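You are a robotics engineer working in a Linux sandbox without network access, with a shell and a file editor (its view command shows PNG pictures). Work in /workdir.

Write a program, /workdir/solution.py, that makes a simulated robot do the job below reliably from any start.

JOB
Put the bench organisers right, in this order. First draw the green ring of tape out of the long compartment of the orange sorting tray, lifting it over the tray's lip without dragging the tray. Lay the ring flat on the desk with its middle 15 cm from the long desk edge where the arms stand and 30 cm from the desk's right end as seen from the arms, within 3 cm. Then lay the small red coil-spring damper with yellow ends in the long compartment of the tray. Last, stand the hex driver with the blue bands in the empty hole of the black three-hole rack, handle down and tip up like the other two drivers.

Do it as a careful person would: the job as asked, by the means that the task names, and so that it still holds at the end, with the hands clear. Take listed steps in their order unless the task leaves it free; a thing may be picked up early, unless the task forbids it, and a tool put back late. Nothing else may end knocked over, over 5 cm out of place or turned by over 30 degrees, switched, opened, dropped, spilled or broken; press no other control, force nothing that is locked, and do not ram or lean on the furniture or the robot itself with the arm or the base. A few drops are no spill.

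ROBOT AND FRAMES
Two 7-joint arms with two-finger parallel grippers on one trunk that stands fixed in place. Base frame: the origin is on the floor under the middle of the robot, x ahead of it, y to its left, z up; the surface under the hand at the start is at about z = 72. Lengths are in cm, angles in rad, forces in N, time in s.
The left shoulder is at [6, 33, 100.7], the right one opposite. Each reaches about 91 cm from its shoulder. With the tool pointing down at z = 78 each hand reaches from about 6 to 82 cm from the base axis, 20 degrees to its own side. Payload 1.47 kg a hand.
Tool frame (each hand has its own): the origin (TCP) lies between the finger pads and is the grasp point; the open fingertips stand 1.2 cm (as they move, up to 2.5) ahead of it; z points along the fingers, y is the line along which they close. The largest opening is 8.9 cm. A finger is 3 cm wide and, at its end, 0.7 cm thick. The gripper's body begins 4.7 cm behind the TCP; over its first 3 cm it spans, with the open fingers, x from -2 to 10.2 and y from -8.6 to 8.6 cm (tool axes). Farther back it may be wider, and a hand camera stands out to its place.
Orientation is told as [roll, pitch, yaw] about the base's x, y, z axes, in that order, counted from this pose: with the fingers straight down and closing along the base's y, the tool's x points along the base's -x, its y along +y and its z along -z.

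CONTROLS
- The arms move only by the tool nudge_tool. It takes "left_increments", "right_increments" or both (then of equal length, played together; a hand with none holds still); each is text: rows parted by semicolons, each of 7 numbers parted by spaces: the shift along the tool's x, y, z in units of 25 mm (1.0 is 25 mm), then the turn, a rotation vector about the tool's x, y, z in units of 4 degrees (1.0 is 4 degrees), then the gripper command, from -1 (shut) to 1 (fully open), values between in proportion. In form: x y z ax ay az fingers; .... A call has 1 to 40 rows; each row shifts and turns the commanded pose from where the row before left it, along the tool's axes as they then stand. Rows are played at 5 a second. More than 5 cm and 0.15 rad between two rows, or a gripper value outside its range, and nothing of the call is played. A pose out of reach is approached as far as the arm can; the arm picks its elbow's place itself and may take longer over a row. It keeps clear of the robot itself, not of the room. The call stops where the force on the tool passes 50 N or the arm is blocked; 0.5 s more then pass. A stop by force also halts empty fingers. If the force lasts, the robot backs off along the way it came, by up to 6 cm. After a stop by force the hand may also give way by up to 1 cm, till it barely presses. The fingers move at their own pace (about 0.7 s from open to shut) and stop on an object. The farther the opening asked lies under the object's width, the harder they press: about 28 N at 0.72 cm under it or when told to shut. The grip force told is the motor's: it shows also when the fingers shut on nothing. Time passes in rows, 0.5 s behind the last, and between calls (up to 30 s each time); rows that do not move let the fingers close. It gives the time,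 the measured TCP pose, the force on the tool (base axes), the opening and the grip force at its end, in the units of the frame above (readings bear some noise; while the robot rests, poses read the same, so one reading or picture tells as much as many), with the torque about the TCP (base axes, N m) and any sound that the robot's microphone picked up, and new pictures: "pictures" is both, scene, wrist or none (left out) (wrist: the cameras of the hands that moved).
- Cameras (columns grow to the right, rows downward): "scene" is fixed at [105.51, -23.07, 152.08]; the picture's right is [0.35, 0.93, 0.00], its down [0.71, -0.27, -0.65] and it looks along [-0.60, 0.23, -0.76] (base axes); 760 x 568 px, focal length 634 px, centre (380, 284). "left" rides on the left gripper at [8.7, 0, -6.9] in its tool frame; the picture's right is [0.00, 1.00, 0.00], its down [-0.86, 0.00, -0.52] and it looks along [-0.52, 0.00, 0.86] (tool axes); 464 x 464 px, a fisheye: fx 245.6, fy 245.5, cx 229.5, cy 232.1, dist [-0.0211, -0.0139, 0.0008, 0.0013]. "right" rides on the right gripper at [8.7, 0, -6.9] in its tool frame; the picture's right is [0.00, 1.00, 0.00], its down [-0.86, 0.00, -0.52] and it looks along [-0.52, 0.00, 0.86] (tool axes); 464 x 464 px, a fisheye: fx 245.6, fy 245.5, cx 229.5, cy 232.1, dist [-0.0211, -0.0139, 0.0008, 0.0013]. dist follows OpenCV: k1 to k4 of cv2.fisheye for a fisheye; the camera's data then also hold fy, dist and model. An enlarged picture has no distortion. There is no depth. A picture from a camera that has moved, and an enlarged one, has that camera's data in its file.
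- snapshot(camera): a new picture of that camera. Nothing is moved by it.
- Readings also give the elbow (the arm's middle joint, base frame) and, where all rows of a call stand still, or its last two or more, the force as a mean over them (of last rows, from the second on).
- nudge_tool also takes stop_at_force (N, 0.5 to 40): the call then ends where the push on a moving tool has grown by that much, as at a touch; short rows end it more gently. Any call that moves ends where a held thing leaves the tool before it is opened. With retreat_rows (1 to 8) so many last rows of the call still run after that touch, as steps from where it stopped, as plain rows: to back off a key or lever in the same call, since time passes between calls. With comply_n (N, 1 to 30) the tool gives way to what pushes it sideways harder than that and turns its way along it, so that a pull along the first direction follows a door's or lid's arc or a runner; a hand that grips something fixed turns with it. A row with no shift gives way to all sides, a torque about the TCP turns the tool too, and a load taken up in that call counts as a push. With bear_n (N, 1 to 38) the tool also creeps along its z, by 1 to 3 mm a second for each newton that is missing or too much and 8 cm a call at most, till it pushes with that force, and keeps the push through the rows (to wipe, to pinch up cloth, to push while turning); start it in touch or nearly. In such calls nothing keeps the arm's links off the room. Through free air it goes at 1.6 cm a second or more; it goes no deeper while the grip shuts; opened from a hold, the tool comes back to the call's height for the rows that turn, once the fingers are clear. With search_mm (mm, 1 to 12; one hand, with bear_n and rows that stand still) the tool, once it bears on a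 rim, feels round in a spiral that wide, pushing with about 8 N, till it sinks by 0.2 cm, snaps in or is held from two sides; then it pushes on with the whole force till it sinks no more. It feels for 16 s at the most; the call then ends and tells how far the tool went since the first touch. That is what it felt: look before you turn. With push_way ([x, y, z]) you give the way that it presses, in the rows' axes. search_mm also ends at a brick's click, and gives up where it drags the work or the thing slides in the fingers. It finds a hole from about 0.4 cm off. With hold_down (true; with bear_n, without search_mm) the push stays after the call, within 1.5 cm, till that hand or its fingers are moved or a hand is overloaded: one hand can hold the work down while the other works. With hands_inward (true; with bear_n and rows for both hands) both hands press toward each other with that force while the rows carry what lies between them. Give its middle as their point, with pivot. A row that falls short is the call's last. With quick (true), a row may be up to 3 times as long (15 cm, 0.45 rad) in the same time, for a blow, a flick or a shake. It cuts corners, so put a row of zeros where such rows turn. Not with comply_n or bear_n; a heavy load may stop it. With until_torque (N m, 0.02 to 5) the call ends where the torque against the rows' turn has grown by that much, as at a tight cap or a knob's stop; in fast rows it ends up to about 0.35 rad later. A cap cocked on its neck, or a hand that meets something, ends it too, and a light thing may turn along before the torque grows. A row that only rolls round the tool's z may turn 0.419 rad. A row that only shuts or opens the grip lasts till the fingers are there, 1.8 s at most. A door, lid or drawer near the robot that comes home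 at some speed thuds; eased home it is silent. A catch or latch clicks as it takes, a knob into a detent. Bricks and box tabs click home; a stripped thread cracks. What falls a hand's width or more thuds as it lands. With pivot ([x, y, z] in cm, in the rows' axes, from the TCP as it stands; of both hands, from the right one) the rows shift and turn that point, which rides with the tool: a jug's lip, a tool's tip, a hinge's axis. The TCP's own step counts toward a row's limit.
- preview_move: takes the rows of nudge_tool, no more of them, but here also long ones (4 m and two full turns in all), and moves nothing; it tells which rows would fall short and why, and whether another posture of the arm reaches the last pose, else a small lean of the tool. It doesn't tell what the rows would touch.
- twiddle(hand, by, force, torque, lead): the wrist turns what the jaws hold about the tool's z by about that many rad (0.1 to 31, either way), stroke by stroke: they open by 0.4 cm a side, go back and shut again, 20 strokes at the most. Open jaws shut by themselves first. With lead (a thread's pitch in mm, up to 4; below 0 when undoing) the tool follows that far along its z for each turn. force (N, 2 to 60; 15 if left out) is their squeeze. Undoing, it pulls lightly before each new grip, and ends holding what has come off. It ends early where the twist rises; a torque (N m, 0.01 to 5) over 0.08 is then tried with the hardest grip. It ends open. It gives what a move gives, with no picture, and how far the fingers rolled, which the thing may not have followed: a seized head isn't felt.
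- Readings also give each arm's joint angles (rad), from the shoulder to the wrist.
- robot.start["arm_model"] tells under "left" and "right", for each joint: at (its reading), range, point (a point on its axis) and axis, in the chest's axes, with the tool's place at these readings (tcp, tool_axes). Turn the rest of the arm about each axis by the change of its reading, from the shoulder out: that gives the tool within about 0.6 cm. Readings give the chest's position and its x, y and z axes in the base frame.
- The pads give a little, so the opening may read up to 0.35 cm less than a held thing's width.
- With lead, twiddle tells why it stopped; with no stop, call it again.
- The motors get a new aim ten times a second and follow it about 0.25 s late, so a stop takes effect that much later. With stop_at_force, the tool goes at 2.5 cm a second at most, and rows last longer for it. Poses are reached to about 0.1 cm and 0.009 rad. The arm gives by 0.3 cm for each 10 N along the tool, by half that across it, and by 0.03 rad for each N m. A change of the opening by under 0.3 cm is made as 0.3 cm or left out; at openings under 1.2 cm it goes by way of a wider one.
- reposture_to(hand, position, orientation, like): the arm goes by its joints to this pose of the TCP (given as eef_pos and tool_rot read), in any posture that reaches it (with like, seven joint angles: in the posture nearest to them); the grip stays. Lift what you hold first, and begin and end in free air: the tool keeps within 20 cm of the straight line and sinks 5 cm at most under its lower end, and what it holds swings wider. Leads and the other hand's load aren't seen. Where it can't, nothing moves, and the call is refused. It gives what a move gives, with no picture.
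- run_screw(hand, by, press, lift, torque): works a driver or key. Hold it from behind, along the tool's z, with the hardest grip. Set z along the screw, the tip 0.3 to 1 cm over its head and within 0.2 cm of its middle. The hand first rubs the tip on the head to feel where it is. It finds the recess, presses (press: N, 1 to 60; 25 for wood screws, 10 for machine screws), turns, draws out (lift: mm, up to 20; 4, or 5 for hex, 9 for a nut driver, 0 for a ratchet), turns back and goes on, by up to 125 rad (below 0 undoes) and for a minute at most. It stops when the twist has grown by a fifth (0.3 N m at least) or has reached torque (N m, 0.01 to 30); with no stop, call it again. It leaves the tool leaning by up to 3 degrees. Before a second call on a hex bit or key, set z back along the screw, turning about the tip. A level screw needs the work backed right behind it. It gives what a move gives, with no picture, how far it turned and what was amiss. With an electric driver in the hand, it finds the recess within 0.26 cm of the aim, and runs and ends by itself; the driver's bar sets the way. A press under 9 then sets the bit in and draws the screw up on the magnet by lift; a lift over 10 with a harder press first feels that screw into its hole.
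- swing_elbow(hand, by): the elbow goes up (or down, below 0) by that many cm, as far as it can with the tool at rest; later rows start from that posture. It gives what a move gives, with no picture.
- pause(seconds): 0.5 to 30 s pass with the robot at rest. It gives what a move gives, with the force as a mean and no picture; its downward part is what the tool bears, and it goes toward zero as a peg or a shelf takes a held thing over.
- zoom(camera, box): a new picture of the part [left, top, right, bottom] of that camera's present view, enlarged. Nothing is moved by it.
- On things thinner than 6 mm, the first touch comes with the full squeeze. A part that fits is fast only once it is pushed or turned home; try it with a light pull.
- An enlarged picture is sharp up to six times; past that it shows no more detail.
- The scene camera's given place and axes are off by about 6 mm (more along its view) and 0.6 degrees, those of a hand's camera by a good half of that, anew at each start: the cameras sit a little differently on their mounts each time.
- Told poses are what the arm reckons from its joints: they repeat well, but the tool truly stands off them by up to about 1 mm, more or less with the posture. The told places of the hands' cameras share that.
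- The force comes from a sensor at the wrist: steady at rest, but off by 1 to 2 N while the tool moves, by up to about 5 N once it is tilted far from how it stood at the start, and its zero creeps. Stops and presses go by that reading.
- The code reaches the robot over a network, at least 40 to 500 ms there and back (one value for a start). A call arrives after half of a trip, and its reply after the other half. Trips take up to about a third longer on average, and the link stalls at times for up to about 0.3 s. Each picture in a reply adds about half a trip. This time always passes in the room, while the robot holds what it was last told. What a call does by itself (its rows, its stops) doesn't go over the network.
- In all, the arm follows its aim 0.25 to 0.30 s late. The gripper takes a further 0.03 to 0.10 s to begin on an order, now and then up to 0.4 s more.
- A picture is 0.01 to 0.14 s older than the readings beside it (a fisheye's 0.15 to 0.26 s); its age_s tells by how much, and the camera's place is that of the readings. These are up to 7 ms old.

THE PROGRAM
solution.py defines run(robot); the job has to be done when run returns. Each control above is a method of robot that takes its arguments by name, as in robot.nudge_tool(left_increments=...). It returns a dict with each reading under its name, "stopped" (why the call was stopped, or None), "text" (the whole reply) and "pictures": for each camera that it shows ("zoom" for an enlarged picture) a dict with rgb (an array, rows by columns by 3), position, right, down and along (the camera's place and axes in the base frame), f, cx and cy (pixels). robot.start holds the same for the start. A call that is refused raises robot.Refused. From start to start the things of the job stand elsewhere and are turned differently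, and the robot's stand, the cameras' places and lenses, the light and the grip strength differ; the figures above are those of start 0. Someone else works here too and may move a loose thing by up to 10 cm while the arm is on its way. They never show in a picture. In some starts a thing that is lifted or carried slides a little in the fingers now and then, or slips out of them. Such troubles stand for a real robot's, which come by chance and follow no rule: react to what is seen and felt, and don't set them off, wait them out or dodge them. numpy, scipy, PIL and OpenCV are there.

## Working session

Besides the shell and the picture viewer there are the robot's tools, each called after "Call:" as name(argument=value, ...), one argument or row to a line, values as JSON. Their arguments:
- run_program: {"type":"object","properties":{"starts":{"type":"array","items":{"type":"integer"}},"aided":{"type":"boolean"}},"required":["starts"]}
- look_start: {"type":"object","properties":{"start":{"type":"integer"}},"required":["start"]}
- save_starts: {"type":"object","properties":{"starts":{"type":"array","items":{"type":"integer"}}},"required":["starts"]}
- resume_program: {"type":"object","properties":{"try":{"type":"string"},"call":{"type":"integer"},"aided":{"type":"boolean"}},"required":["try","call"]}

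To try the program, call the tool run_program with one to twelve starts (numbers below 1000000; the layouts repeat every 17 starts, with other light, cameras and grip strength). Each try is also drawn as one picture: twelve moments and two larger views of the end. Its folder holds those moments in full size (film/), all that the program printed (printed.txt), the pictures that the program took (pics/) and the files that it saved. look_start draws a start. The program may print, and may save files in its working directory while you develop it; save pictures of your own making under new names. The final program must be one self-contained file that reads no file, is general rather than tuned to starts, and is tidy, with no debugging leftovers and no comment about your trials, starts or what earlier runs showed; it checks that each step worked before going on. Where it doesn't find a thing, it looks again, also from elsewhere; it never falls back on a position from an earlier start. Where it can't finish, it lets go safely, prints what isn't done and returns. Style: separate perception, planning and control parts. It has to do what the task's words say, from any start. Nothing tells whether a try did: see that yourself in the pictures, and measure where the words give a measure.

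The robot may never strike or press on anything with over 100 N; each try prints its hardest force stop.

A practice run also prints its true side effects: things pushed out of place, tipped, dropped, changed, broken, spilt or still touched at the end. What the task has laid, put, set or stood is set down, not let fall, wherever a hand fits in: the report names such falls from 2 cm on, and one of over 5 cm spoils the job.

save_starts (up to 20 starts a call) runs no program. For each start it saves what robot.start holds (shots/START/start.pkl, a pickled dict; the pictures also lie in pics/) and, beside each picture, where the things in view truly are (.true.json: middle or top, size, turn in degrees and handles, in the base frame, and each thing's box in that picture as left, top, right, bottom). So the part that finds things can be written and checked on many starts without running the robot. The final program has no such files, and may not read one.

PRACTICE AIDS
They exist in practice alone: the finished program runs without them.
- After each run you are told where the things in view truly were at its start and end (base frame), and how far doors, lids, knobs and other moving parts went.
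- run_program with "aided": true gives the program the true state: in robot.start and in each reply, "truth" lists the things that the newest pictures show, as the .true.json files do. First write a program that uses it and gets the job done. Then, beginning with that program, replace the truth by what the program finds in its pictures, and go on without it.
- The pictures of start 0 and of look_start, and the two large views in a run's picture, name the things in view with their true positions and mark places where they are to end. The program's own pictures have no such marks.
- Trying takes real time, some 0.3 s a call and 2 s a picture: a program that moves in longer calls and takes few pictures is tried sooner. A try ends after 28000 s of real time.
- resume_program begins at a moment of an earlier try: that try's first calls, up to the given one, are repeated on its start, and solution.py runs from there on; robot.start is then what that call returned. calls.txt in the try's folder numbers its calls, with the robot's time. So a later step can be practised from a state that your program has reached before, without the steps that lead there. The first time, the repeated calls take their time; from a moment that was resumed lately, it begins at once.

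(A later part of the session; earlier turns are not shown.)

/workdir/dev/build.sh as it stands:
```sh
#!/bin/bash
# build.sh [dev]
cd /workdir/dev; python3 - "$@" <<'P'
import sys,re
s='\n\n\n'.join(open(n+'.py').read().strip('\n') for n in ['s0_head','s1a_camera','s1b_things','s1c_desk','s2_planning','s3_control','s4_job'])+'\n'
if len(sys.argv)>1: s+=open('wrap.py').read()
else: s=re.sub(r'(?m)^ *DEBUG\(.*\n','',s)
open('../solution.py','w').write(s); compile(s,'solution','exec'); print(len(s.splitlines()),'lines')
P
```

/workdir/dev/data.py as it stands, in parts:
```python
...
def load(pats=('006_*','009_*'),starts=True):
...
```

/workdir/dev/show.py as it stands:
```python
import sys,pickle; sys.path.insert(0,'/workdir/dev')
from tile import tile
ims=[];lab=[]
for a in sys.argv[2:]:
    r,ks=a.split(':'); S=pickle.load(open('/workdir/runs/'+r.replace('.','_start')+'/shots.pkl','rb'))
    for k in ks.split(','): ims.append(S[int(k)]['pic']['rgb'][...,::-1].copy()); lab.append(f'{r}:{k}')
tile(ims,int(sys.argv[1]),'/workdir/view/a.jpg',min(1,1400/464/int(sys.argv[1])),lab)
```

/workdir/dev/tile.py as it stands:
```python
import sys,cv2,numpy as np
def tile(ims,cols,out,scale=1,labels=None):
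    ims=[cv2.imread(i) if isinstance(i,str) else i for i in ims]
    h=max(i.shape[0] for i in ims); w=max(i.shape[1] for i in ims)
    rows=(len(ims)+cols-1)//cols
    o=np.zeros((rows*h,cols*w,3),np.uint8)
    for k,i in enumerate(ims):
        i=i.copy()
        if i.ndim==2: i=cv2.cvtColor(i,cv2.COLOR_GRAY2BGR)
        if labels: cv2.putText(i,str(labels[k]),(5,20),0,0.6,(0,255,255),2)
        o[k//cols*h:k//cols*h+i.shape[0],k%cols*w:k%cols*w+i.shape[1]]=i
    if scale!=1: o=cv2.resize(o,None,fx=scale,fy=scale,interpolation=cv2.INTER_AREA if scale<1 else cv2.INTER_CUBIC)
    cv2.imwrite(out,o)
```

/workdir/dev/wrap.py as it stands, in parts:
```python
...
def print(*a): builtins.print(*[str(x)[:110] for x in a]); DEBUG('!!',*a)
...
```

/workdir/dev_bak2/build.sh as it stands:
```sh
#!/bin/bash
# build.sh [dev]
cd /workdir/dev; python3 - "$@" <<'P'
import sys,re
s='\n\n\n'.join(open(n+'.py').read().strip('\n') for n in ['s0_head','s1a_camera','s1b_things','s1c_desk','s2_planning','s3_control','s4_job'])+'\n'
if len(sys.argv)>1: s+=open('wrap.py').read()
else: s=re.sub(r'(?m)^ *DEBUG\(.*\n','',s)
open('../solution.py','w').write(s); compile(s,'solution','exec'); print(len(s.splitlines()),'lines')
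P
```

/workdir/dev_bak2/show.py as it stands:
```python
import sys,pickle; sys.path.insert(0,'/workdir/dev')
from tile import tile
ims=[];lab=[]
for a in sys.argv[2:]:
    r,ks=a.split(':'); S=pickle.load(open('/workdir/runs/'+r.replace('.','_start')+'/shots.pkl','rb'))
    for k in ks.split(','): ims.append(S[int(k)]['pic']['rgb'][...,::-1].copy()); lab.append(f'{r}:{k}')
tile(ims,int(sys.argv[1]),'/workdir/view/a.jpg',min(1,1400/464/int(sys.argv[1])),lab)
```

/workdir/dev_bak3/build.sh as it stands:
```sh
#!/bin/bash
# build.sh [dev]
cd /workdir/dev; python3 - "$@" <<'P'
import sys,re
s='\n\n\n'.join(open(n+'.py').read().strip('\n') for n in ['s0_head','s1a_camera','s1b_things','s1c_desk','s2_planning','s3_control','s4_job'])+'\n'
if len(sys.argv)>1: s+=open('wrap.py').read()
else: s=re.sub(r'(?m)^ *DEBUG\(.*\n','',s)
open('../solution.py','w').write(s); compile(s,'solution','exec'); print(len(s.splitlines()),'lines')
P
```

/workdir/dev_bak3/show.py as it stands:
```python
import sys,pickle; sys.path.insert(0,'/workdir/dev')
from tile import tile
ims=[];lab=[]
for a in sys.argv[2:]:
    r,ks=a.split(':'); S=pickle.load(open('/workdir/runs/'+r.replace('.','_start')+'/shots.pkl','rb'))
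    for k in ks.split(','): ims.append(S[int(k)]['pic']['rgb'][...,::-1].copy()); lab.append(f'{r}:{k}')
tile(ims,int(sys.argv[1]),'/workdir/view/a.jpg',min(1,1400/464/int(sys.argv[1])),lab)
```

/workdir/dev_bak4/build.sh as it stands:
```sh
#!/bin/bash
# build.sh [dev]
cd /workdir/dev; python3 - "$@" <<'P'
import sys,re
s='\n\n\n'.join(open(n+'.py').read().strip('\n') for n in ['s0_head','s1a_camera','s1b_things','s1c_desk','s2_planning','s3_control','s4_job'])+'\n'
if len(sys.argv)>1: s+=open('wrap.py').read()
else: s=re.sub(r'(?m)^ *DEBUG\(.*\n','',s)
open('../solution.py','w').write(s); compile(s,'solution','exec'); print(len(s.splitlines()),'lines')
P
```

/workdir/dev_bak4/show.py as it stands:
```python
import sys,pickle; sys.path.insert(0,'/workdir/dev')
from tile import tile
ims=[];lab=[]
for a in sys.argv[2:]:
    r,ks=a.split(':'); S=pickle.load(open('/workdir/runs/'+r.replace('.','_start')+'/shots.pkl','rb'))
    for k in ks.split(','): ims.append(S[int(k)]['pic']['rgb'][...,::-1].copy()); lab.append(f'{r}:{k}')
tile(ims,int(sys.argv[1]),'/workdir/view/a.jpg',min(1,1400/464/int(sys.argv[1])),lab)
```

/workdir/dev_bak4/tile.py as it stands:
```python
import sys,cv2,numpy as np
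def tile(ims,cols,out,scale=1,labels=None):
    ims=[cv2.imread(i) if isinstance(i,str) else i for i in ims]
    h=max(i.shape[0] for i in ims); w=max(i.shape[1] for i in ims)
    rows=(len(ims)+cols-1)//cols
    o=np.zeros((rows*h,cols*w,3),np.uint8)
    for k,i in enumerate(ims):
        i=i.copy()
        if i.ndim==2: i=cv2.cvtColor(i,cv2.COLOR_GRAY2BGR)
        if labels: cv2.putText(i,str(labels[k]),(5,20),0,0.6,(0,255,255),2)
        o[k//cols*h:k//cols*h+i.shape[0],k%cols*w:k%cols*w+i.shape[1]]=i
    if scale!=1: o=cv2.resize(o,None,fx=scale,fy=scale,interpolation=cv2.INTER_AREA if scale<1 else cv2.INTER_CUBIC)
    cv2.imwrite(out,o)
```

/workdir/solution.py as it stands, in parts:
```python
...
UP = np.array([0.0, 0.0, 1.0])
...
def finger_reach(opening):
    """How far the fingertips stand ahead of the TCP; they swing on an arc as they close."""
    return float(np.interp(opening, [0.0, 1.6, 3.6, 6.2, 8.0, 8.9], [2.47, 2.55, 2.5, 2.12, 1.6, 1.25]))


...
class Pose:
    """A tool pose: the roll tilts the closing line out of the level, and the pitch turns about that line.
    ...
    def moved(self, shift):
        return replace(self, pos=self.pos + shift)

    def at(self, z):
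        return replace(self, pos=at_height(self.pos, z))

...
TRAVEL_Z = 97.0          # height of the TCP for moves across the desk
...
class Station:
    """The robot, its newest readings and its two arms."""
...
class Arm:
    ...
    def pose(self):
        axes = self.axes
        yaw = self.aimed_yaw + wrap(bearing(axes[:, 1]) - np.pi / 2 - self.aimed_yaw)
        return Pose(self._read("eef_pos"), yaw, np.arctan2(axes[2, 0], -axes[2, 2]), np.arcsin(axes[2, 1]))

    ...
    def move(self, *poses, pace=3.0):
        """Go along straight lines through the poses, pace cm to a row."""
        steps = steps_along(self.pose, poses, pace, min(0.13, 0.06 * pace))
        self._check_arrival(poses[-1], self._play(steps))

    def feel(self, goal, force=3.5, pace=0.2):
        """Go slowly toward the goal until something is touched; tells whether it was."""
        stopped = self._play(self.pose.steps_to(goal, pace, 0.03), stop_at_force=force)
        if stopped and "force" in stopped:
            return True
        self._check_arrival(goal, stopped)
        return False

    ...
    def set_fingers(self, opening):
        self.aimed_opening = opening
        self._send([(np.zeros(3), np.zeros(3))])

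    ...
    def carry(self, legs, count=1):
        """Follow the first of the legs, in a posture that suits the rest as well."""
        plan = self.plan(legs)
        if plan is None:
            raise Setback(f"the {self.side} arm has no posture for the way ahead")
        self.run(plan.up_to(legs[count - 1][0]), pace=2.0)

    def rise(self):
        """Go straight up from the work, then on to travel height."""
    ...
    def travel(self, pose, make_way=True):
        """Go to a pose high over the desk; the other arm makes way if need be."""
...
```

```bash
cd /workdir; python3 -c "
import json,glob
for t in json.load(open('shots/0/pics/000_scene.true.json'))['things']: 
    print({k:v for k,v in t.items() if k!='box'})
" | cut -c1-200 | head -50; grep -E "insp|spot" runs/024_start13/log.txt | head -12
```

```text
{'name': 'insulating tape', 'centre': [43.7, 5.0, 73.3], 'size': [6.2, 6.2, 1.9], 'yaw': -90.0, 'tilt': 0, 'foot_top_z': [72.4, 74.3]}
{'name': 'desk front', 'top': [37.0, 33.0, 72.0], 'size': [132.0, 25.0], 'yaw': -90.0}
{'name': 'spare damper', 'centre': [49.5, 36.5, 72.7], 'size': [5.6, 1.4, 1.4], 'yaw': -115.0, 'tilt': 0, 'foot_top_z': [72.0, 73.4]}
{'name': 'sorting tray', 'top': [43.7, 5.0, 72.4], 'size': [11.6, 6.4], 'yaw': -90.0}
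{'name': 'blue banded hex driver', 'centre': [35.4, -27.0, 72.8], 'size': [1.6, 1.6, 16.8], 'yaw': -90.0, 'tilt': 90, 'foot_top_z': [72.0, 73.6]}
{'name': 'left rack hole', 'top': [68.0, -33.8, 72.4], 'size': [2.1, 2.1], 'yaw': -90.0}
{'name': 'charger mode dial', 'centre': [69.2, 16.4, 77.0], 'handles': [[69.2, 16.4, 77.2]], 'moves': 'turns', 'axis': [0.0, 0.0, -1.0], 'pivot': [69.2, 16.4, 76.0], 'now': 35.0, 'shut_open': [-35.0, 
{'name': 'charger start button', 'centre': [69.2, 13.1, 76.2], 'handles': [[69.2, 13.1, 76.5]], 'moves': 'slides', 'axis': [0.0, 0.0, -1.0], 'now': -0.0, 'shut_open': [0.0, 0.2]}
{'name': 'balance board', 'centre': [63.5, 22.5, 72.8], 'size': [4.5, 3.0, 1.5], 'yaw': -90.0, 'tilt': 0, 'foot_top_z': [72.0, 73.5]}
{'name': 'battery charger', 'centre': [72.0, 18.0, 74.6], 'size': [13.5, 11.5, 5.2], 'yaw': -90.0, 'tilt': 0, 'foot_top_z': [72.0, 77.2]}
{'name': 'wheel nut', 'centre': [58.4, 27.6, 72.7], 'size': [0.9, 0.8, 0.6], 'yaw': -30.0, 'tilt': 0, 'foot_top_z': [72.4, 73.0]}
{'name': 'wheel nut', 'centre': [56.6, 27.6, 72.7], 'size': [0.9, 0.8, 0.6], 'yaw': -70.0, 'tilt': 0, 'foot_top_z': [72.4, 73.0]}
{'name': 'balance board lead', 'centre': [66.4, 26.3, 72.4], 'corners': [[69.0, 24.7, 73.2], [69.0, 26.2, 72.6], [63.8, 26.3, 72.3], [63.5, 24.7, 72.3]], 'top_z': 73.2}
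{'name': 'parts dish', 'centre': [57.5, 28.4, 72.8], 'size': [7.0, 7.0, 1.6], 'yaw': -90.0, 'tilt': 0, 'foot_top_z': [72.0, 73.6]}
{'name': 'cell checker', 'centre': [58.0, 6.0, 73.2], 'size': [5.0, 7.5, 2.3], 'yaw': -98.0, 'tilt': 0, 'foot_top_z': [72.0, 74.3]}
{'name': 'wheel nut', 'centre': [58.4, 29.3, 72.7], 'size': [0.9, 0.8, 0.6], 'yaw': -50.0, 'tilt': 0, 'foot_top_z': [72.4, 73.0]}
   spot 3 green tape ring 0.856 [38.55  5.11] 31.1 err [-0.15  0.11]
   spot 3 orange tray 0.652 [35.18  5.09] 0.1 err [0.18 0.09]
   spot 3 red damper 0.97 [23.5  21.56] 245.8 err [ 0.   -0.04]
   spot 4 blue-banded driver 0.562 [ 30.69 -26.31] 178.3 err [0.29 0.69]
   spot 7 rack's empty hole NONE
   spot 11 rack's empty hole NONE
   insp 12 green tape ring 1.0 [38.55  4.97 74.1 ] 31.1 err [-0.15 -0.03]
   insp 13 green tape ring 0.984 [38.4   4.95 74.1 ] 31.1 err [-0.3  -0.05]
   spot 14 green tape ring 0.866 [36.77 -5.59] 31.1 err [0.07 0.41]
   spot 15 orange tray 0.754 [35.23  4.98] 1.0 err [0.23 0.04]
   insp 16 green tape ring 0.976 [36.61 -6.43 74.1 ] 31.1 err [-0.09 -0.43]
   *moved insulating tape [30.8 -5.7 73. ] -86.0 -> [30.  -5.7 73. ] -86.0 0 lay_tape/take/inspect/snapshot None
```

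```bash
cd /workdir; python3 dev/show.py 3 024.13:3,12,13 024.5:12,13,14; grep -E "insp|spot|\*|!!" runs/024_start5/log.txt | head -50 | cut -c1-170
```

```text
   spot 3 green tape ring 0.799 [43.68 15.  ] 3.2 err [-0.02  0.  ]
   spot 3 orange tray 0.597 [39.74 15.29] -0.4 err [-0.26  0.27]
   spot 3 red damper 0.711 [42.07 28.08] 287.7 err [-0.03 -0.32]
   spot 4 blue-banded driver 0.671 [ 35.28 -16.44] 179.0 err [-0.12  0.56]
   spot 7 rack's empty hole NONE
   spot 9 rack's empty hole 0.797 [ 67.17 -23.48] 270.8 err [-0.83  0.32]
   insp 10 green tape ring 0.966 [43.59 15.07 74.1 ] 3.2 err [-0.11  0.07]
   insp 11 green tape ring 0.631 [43.36 15.1  74.1 ] 3.2 err [-0.34  0.1 ]
   *held insulating tape [-0.38  0.04  1.66] -90.0 0 6.19 37.0
   *moved insulating tape [43.7 15.  76.5] -90.0 -> [43.6 14.  73.3] -90.0 0 lay_tape/carry_to/carry/move 40.3
   !! Setback: dropped on purpose
   spot 12 green tape ring 0.877 [43.68 13.97] 3.2 err [ 0.08 -0.03]
   spot 13 orange tray 0.641 [40.39 15.2 ] 0.4 err [0.39 0.22]
   insp 14 green tape ring 0.964 [43.53 14.24 74.1 ] 3.2 err [-0.07  0.24]
   insp 15 green tape ring 0.779 [43.58 14.23 74.1 ] 3.2 err [-0.02  0.23]
   *held insulating tape [0.14 0.03 2.06] -90.0 0 6.19 84.3
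   *moved comp [43.7 15.  72.4] -90.0 -> [43.9 15.6 72.4] -90.0 None lay_tape/take/set_fingers 84.3
   *moved sorting tray [40.  15.  73.1] -90.0 -> [40.2 15.6 73.1] -90.0 0 lay_tape/take/set_fingers 84.3
   *moved comp [43.9 15.6 72.4] -90.0 -> [43.7 16.  72.4] -90.0 None lay_tape/lift/move 86.0
   *moved sorting tray [40.2 15.6 73.1] -90.0 -> [40.  16.  73.1] -90.0 0 lay_tape/lift/move 86.0
   !! Setback: the left arm fell short of its goal
   *moved insulating tape [43.9 13.7 73.4] -90.0 -> [43.9 12.9 73.3] -91.0 0 recover/let_go/set_fingers 94.1
   *moved comp [43.7 16.  72.4] -90.0 -> [43.8 15.2 72.4] -91.0 None recover/let_go/set_fingers 94.1
   *moved sorting tray [40.  16.  73.1] -90.0 -> [40.1 15.2 73.1] -91.0 0 recover/let_go/set_fingers 94.1
   spot 16 green tape ring 0.886 [43.99 12.84] 3.2 err [ 0.09 -0.06]
   spot 17 orange tray 0.61 [40.52 14.9 ] -0.7 err [ 0.42 -0.34]
   insp 18 green tape ring 0.963 [43.79 12.96 74.1 ] 3.2 err [-0.11  0.06]
   insp 19 green tape ring 0.581 [43.59 12.96 74.1 ] 3.2 err [-0.31  0.06]
   !! Setback: the fingers came down on something
   spot 20 green tape ring 0.89 [44.  12.9] 3.2 err [0.1 0. ]
   spot 21 orange tray 0.611 [40.54 14.9 ] -0.7 err [ 0.44 -0.35]
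   insp 22 green tape ring 0.959 [43.81 13.   74.1 ] 3.2 err [-0.09  0.1 ]
   insp 23 green tape ring 0.578 [43.61 13.01 74.1 ] 3.2 err [-0.29  0.11]
   !! Setback: the fingers came down on something
   spot 24 green tape ring 0.874 [44.   12.94] 3.2 err [0.1  0.04]
   spot 25 orange tray 0.613 [40.   14.94] -1.3 err [-0.1  -0.34]
   insp 26 green tape ring 0.965 [43.8  13.18 74.1 ] 3.2 err [-0.1   0.28]
   insp 27 green tape ring 0.766 [43.84 13.16 74.1 ] 3.2 err [-0.06  0.26]
   !! Setback: the fingers came down on something
   spot 28 green tape ring 0.873 [43.99 12.91] 3.2 err [-0.01  0.01]
   spot 29 orange tray 0.612 [40.51 14.95] -0.9 err [ 0.31 -0.31]
   insp 30 green tape ring 0.965 [43.86 13.16 74.1 ] 3.2 err [-0.14  0.26]
   insp 31 green tape ring 0.768 [43.93 13.14 74.1 ] 3.2 err [-0.07  0.24]
   !! Setback: the fingers came down on something
   spot 32 green tape ring 0.897 [44.12 12.86] 3.2 err [ 0.12 -0.04]
   spot 33 orange tray 0.613 [40.07 14.93] -1.1 err [-0.13 -0.34]
   insp 34 green tape ring 0.84 [44.28 12.72 74.1 ] 3.2 err [ 0.28 -0.18]
   insp 35 green tape ring 0.458 [44.44 12.68 74.1 ] 3.2 err [ 0.44 -0.22]
   *held insulating tape [-0.61 -0.1   1.57] -93.0 0 6.48 291.9
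   *moved comp [43.9 15.2 72.4] -91.0 -> [43.9 15.8 72.4] -91.0 None lay_tape/take/set_fingers 291.9
```

View /workdir/view/a.jpg

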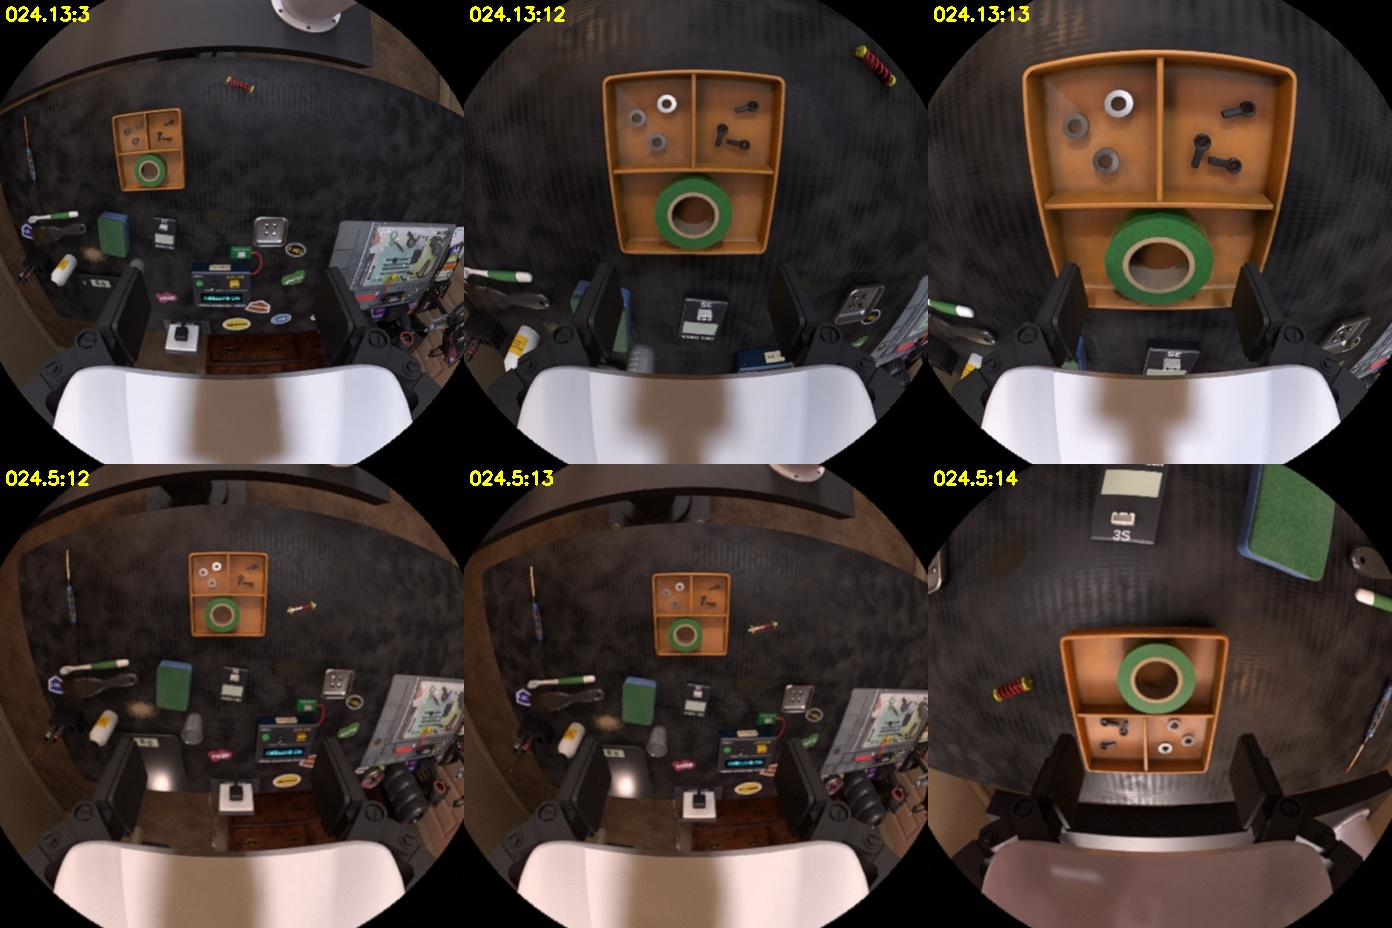

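```bash
cd /workdir; grep -n "" runs/024_start5/log.txt | sed -n 18,75p | cut -c1-210
```

```text
18:nud r [43.5 15.1 77.5] [ 0.9  0.7 -0.   1.6  0.   0.8 -2.2] 8.0 29.7 lay_tape/take/move 
19:   insp 11 green tape ring 0.631 [43.36 15.1  74.1 ] 3.2 err [-0.34  0.1 ]
20:nud r [43.4 15.2 77.2] [ 0.9  0.7 -0.   1.6  0.   0.8 -2.2] 8.0 31.9 lay_tape/take/move 
21:nud r [43.3 15.  74.9] [ 0.9  0.7 -0.   1.6  0.   0.8 -2.2] 8.0 35.3 lay_tape/take/feel 
22:nud r [43.3 15.  75. ] [ 0.9  0.7 -0.   1.6  0.   0.8 -2.2] 6.19 37.0 lay_tape/take/set_fingers 
23:   *held insulating tape [-0.38  0.04  1.66] -90.0 0 6.19 37.0
24:nud r [43.3 15.  78.1] [ 0.9  0.7 -0.   1.6  0.   0.8 -2.2] 6.19 38.8 lay_tape/lift/move 
25:   DROP at lay_tape/carry_to 0 of 12
26:nud r [42.5 11.7 78.1] [ 0.9  0.6 -0.   1.8  0.   0.8 -2.3] 7.4 40.3 lay_tape/carry_to/carry/move 
27:   *moved insulating tape [43.7 15.  76.5] -90.0 -> [43.6 14.  73.3] -90.0 0 lay_tape/carry_to/carry/move 40.3
28:nud r [42.5 11.7 78.2] [ 0.9  0.6 -0.   1.8  0.   0.8 -2.3] 4.99 41.8 lay_tape/carry_to/carry/move/set_fingers 
29:   !! Setback: dropped on purpose
30:nud r [42.5 11.7 78.2] [ 0.9  0.6 -0.   1.8  0.   0.8 -2.3] 8.0 43.2 recover/let_go/set_fingers 
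31:nud l [ 32.   55.  103.7] [ 0.5 -0.9 -0.9  2.2 -0.6  1.6 -2.4] 8.88 45.2 recover/set_fingers 
32:nud r [42.5 11.8 84.1] [ 0.9  0.5 -0.   1.7  0.   0.9 -2.3] 8.0 46.8 recover/rise/shift 
33:nud r [42.4 11.8 97. ] [ 0.9  0.4 -0.   1.6  0.   1.2 -2.2] 8.0 49.2 recover/rise/shift 
34:nud r [42.4 11.8 97. ] [ 0.9  0.4 -0.   1.6  0.   1.2 -2.2] 8.88 50.8 recover/set_fingers 
35:rep r [ 49.2 -28.1 111.5] [ 0.7 -0.3 -0.4  1.9 -0.3  1.4 -2.3] 8.88 53.1 tape_is_laid/locate/views/travel/park 
36:rep r [ 32.  -54.9 103.8] [ 0.6 -0.9 -0.9  2.2 -0.6  1.6 -2.4] 8.88 55.8 tape_is_laid/locate/views/travel/park 
37:rep l [ 43.1  38.  106.4] [ 1.  -0.6 -0.9  2.1 -0.5  1.5 -2.4] 8.88 57.7 tape_is_laid/locate/views/travel/swing 
38:rep l [ 43.4  15.2 109. ] [ 1.6 -0.4 -0.9  1.9 -0.3  1.5 -2.4] 8.88 60.2 tape_is_laid/locate/views/travel/swing 
39:   spot 12 green tape ring 0.877 [43.68 13.97] 3.2 err [ 0.08 -0.03]
40:rep l [ 39.7  15.3 109. ] [ 1.5 -0.5 -0.8  2.  -0.4  1.5 -2.3] 8.88 63.3 lay_tape/locate/views/travel/swing 
41:   spot 13 orange tray 0.641 [40.39 15.2 ] 0.4 err [0.39 0.22]
42:   rank 4 [(0.17, 'l', 0.0), (0.18, 'r', 0.0), (0.26, 'r', 0.0), (0.44, 'l', 0.0)] 0.702
43:rep l [ 40.6  13.9 106.2] [ 1.3 -0.4 -0.6  2.1 -0.2  1.4 -1.4] 8.88 67.6 lay_tape/take/swing 
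44:rep l [ 42.   13.4 102.2] [ 1.1 -0.3 -0.5  2.1 -0.2  1.2 -0.4] 8.88 69.9 lay_tape/take/swing 
45:rep l [43.7 14.  97. ] [ 0.9 -0.2 -0.4  2.2 -0.1  1.1  0.5] 8.88 72.2 lay_tape/take/swing 
46:nud l [43.7 14.  84. ] [ 0.9  0.  -0.4  2.4  0.   0.7  0.4] 8.0 74.5 lay_tape/take/move 
47:   insp 14 green tape ring 0.964 [43.53 14.24 74.1 ] 3.2 err [-0.07  0.24]
48:nud l [43.5 14.2 77.5] [ 0.9  0.2 -0.4  2.4  0.2  0.5  0.4] 8.0 77.2 lay_tape/take/move 
49:   insp 15 green tape ring 0.779 [43.58 14.23 74.1 ] 3.2 err [-0.02  0.23]
50:nud l [43.7 14.2 77.3] [ 0.9  0.2 -0.4  2.4  0.2  0.5  0.4] 8.0 79.3 lay_tape/take/move 
51:nud l [43.5 14.2 74.9] [ 0.8  0.3 -0.3  2.4  0.2  0.4  0.3] 8.0 82.9 lay_tape/take/feel 
52:nud l [43.8 13.9 75.4] [ 0.8  0.3 -0.3  2.4  0.2  0.4  0.3] 6.19 84.3 lay_tape/take/set_fingers 
53:   *held insulating tape [0.14 0.03 2.06] -90.0 0 6.19 84.3
54:   *moved comp [43.7 15.  72.4] -90.0 -> [43.9 15.6 72.4] -90.0 None lay_tape/take/set_fingers 84.3
55:   *moved sorting tray [40.  15.  73.1] -90.0 -> [40.2 15.6 73.1] -90.0 0 lay_tape/take/set_fingers 84.3
56:nud l [43.5 14.2 77.7] [ 0.8  0.2 -0.4  2.4  0.2  0.5  0.4] 6.19 86.0 lay_tape/lift/move 
57:   *moved comp [43.9 15.6 72.4] -90.0 -> [43.7 16.  72.4] -90.0 None lay_tape/lift/move 86.0
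58:   *moved sorting tray [40.2 15.6 73.1] -90.0 -> [40.  16.  73.1] -90.0 0 lay_tape/lift/move 86.0
59:   !! Setback: the left arm fell short of its goal
60:nud l [43.6 14.1 78.2] [ 0.8  0.2 -0.4  2.4  0.1  0.5  0.4] 6.19 87.2 recover/put_back/shift 
61:nud l [43.8 13.9 78.2] [ 0.8  0.2 -0.4  2.4  0.2  0.5  0.4] 6.19 88.4 recover/put_back/carry/move 
62:nud l [43.8 13.8 75.4] [ 0.9  0.3 -0.4  2.4  0.3  0.4  0.3] 6.19 92.7 recover/put_back/feel stopped in row 16 (left hand): the force on the tool changed by as much as was asked; the commanded pose now lies o
63:nud l [43.8 13.8 75.4] [ 0.9  0.3 -0.4  2.4  0.3  0.4  0.3] 8.0 94.1 recover/let_go/set_fingers 
64:   *moved insulating tape [43.9 13.7 73.4] -90.0 -> [43.9 12.9 73.3] -91.0 0 recover/let_go/set_fingers 94.1
65:   *moved comp [43.7 16.  72.4] -90.0 -> [43.8 15.2 72.4] -91.0 None recover/let_go/set_fingers 94.1
66:   *moved sorting tray [40.  16.  73.1] -90.0 -> [40.1 15.2 73.1] -91.0 0 recover/let_go/set_fingers 94.1
67:nud l [43.7 13.9 84.1] [ 0.9  0.  -0.4  2.4  0.   0.7  0.4] 8.0 96.2 recover/rise/shift 
68:nud l [43.7 13.9 97. ] [ 0.9 -0.2 -0.4  2.2 -0.1  1.1  0.5] 8.0 98.6 recover/rise/shift 
69:nud l [43.8 13.9 97. ] [ 0.9 -0.2 -0.4  2.2 -0.1  1.1  0.5] 8.88 100.0 recover/set_fingers 
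70:nud r [ 32.  -55.  103.6] [ 0.5 -0.9 -0.9  2.2 -0.6  1.6 -2.4] 8.88 102.2 recover/set_fingers 
71:rep l [ 43.5  13.1 102.4] [ 1.1 -0.2 -0.5  2.1 -0.1  1.2 -0.4] 8.88 104.7 tape_is_laid/locate/views/travel/swing 
72:rep l [ 43.3  13.3 106.6] [ 1.4 -0.3 -0.7  2.  -0.2  1.4 -1.4] 8.88 107.0 tape_is_laid/locate/views/travel/swing 
73:rep l [ 43.6  14.2 109. ] [ 1.6 -0.4 -1.   1.9 -0.3  1.5 -2.4] 8.88 109.3 tape_is_laid/locate/views/travel/swing 
74:   spot 16 green tape ring 0.886 [43.99 12.84] 3.2 err [ 0.09 -0.06]
75:rep l [ 40.4  15.2 109. ] [ 1.6 -0.5 -0.8  2.  -0.4  1.5 -2.3] 8.88 111.7 lay_tape/locate/views/travel/swing 
```

```bash
cd /workdir/dev; ./build.sh dev; cat >> ../solution.py <<'E'

def run(robot):
    st=Station(robot); arm=st.arms['left']
    for a in st.arms.values(): a.rise()
    edge=24.5
    for w in (6.2,3.6):
        p=Pose(np.array([edge-w/2-1.0,64.0,TRAVEL_Z]),np.pi/2)
        arm.travel(p); arm.set_fingers(w)
        arm.carry([(p.at(78.0),True)])
        for d in (0.4,0.8,1.0,1.2,1.5,1.8,2.1,2.4,2.8,3.3):
            q=replace(p,pos=np.array([edge-w/2-d,64.0,72+finger_reach(w)+0.4]))
            arm.move(q,pace=1.0)
            t=arm.feel(q.moved(-4.0*UP),force=3.0,pace=0.15)
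            print(w,arm.opening,'d',round(edge-w/2-arm.pose.pos[0],2),t,'tip depth',round(72+finger_reach(w)-arm.pose.pos[2],2))
            arm.move(q,pace=1.0)
E
```

```text
1569 lines
```

Call:
run_program(
  starts=[0],
  aided=true,
)

```text
start 0: the program ran to its end; ended at 119 s after 70 calls; force stops 0; side effects: none; picture: runs/025_start0/film.png
truly, at the start (base frame, cm): insulating tape middle [43.7, 5.0, 73.3], turned -90.0 degrees; desk front top [37.0, 33.0, 72.0], turned -90.0 degrees; spare damper middle [49.5, 36.5, 72.7], turned -115.0 degrees; sorting tray top [43.7, 5.0, 72.4], turned -90.0 degrees; blue banded hex driver middle [35.4, -27.0, 72.8], turned -90.0 degrees; left rack hole top [68.0, -33.8, 72.4], turned -90.0 degrees; charger mode dial middle [69.2, 16.4, 77.0], turned to 35.0 degrees (shut -35.0, open 35.0); charger start button middle [69.2, 13.1, 76.2], slid to -0.0 (shut 0.0, open 0.2); balance board middle [63.5, 22.5, 72.8], turned -90.0 degrees; battery charger middle [72.0, 18.0, 74.6], turned -90.0 degrees; wheel nut middle [58.4, 27.6, 72.7], turned -30.0 degrees; wheel nut middle [56.6, 27.6, 72.7], turned -70.0 degrees; balance board lead middle [66.4, 26.3, 72.4]; parts dish middle [57.5, 28.4, 72.8], turned -90.0 degrees; cell checker middle [58.0, 6.0, 73.2], turned -98.0 degrees; wheel nut middle [58.4, 29.3, 72.7], turned -50.0 degrees
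truly, at the end (base frame, cm): insulating tape middle [43.7, 5.0, 73.3], turned -90.0 degrees; desk front top [37.0, 33.0, 72.0], turned -90.0 degrees; spare damper middle [49.5, 36.5, 72.7], turned -115.0 degrees; sorting tray top [43.7, 5.0, 72.4], turned -90.0 degrees; blue banded hex driver middle [35.4, -27.0, 72.8], turned -90.0 degrees; left rack hole top [68.0, -33.8, 72.4], turned -90.0 degrees; bottle cap middle [67.5, -24.0, 82.7], turned -90.0 degrees; cleaning toothbrush middle [53.5, -25.0, 72.8], turned -87.0 degrees; dusting brush middle [58.0, -25.0, 72.8], turned -82.0 degrees; red banded hex driver middle [68.0, -37.0, 80.8], turned -90.0 degrees; shock oil bottle middle [67.5, -24.0, 77.6], turned -90.0 degrees; silver banded hex driver middle [68.0, -40.2, 80.8], turned -90.0 degrees; driver rack middle [68.0, -37.0, 74.5], turned -90.0 degrees; sponge middle [58.0, -6.0, 73.6]; large sealing ring middle [58.6, 61.3, 72.9], turned -90.0 degrees; kitchen scale tare button middle [73.4, -20.5, 73.9], slid to -0.0 (shut 0.0, open 0.2)
truly, parts that move: charger mode dial turns from -35 (shut) to 35 (open) degrees: 35 at the start, 35 to 35 on the way, 35 at the end; charger start button slides from 0 (shut) to 2 (open) mm: -0 at the start, -0 to -0 on the way, -0 at the end; kitchen scale tare button slides from 0 (shut) to 2 (open) mm: -0 at the start, -0 to -0 on the way, -0 at the end
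6.2 6.21 d 0.32 True tip depth 0.02
6.2 6.21 d 0.8 True tip depth 0.01
6.2 6.21 d 1.03 True tip depth 0.04
6.2 6.21 d 1.15 True tip depth 0.01
6.2 6.21 d 1.48 True tip depth -0.02
6.2 6.21 d 1.82 True tip depth 0.0
6.2 6.14 d 2.12 True tip depth 0.69
6.2 6.21 d 2.39 True tip depth 0.82
6.2 6.21 d 2.79 True tip depth 0.8
6.2 6.21 d 3.33 False tip depth 3.62
3.6 3.58 d 0.36 True tip depth 0.03
3.6 3.58 d 0.85 True tip depth 0.04
3.6 3.58 d 0.94 True tip depth 0.02
3.6 3.58 d 1.15 True tip depth 0.03
3.6 3.58 d 1.44 True tip depth 0.01
3.6 3.58 d 1.69 True tip depth 0.01
3.6 3.58 d 2.06 True tip depth 0.04
3.6 3.58 d 2.45 True tip depth 0.79
3.6 3.58 d 2.76 True tip depth 0.81
3.6 3.58 d 3.29 False tip depth 3.66
```

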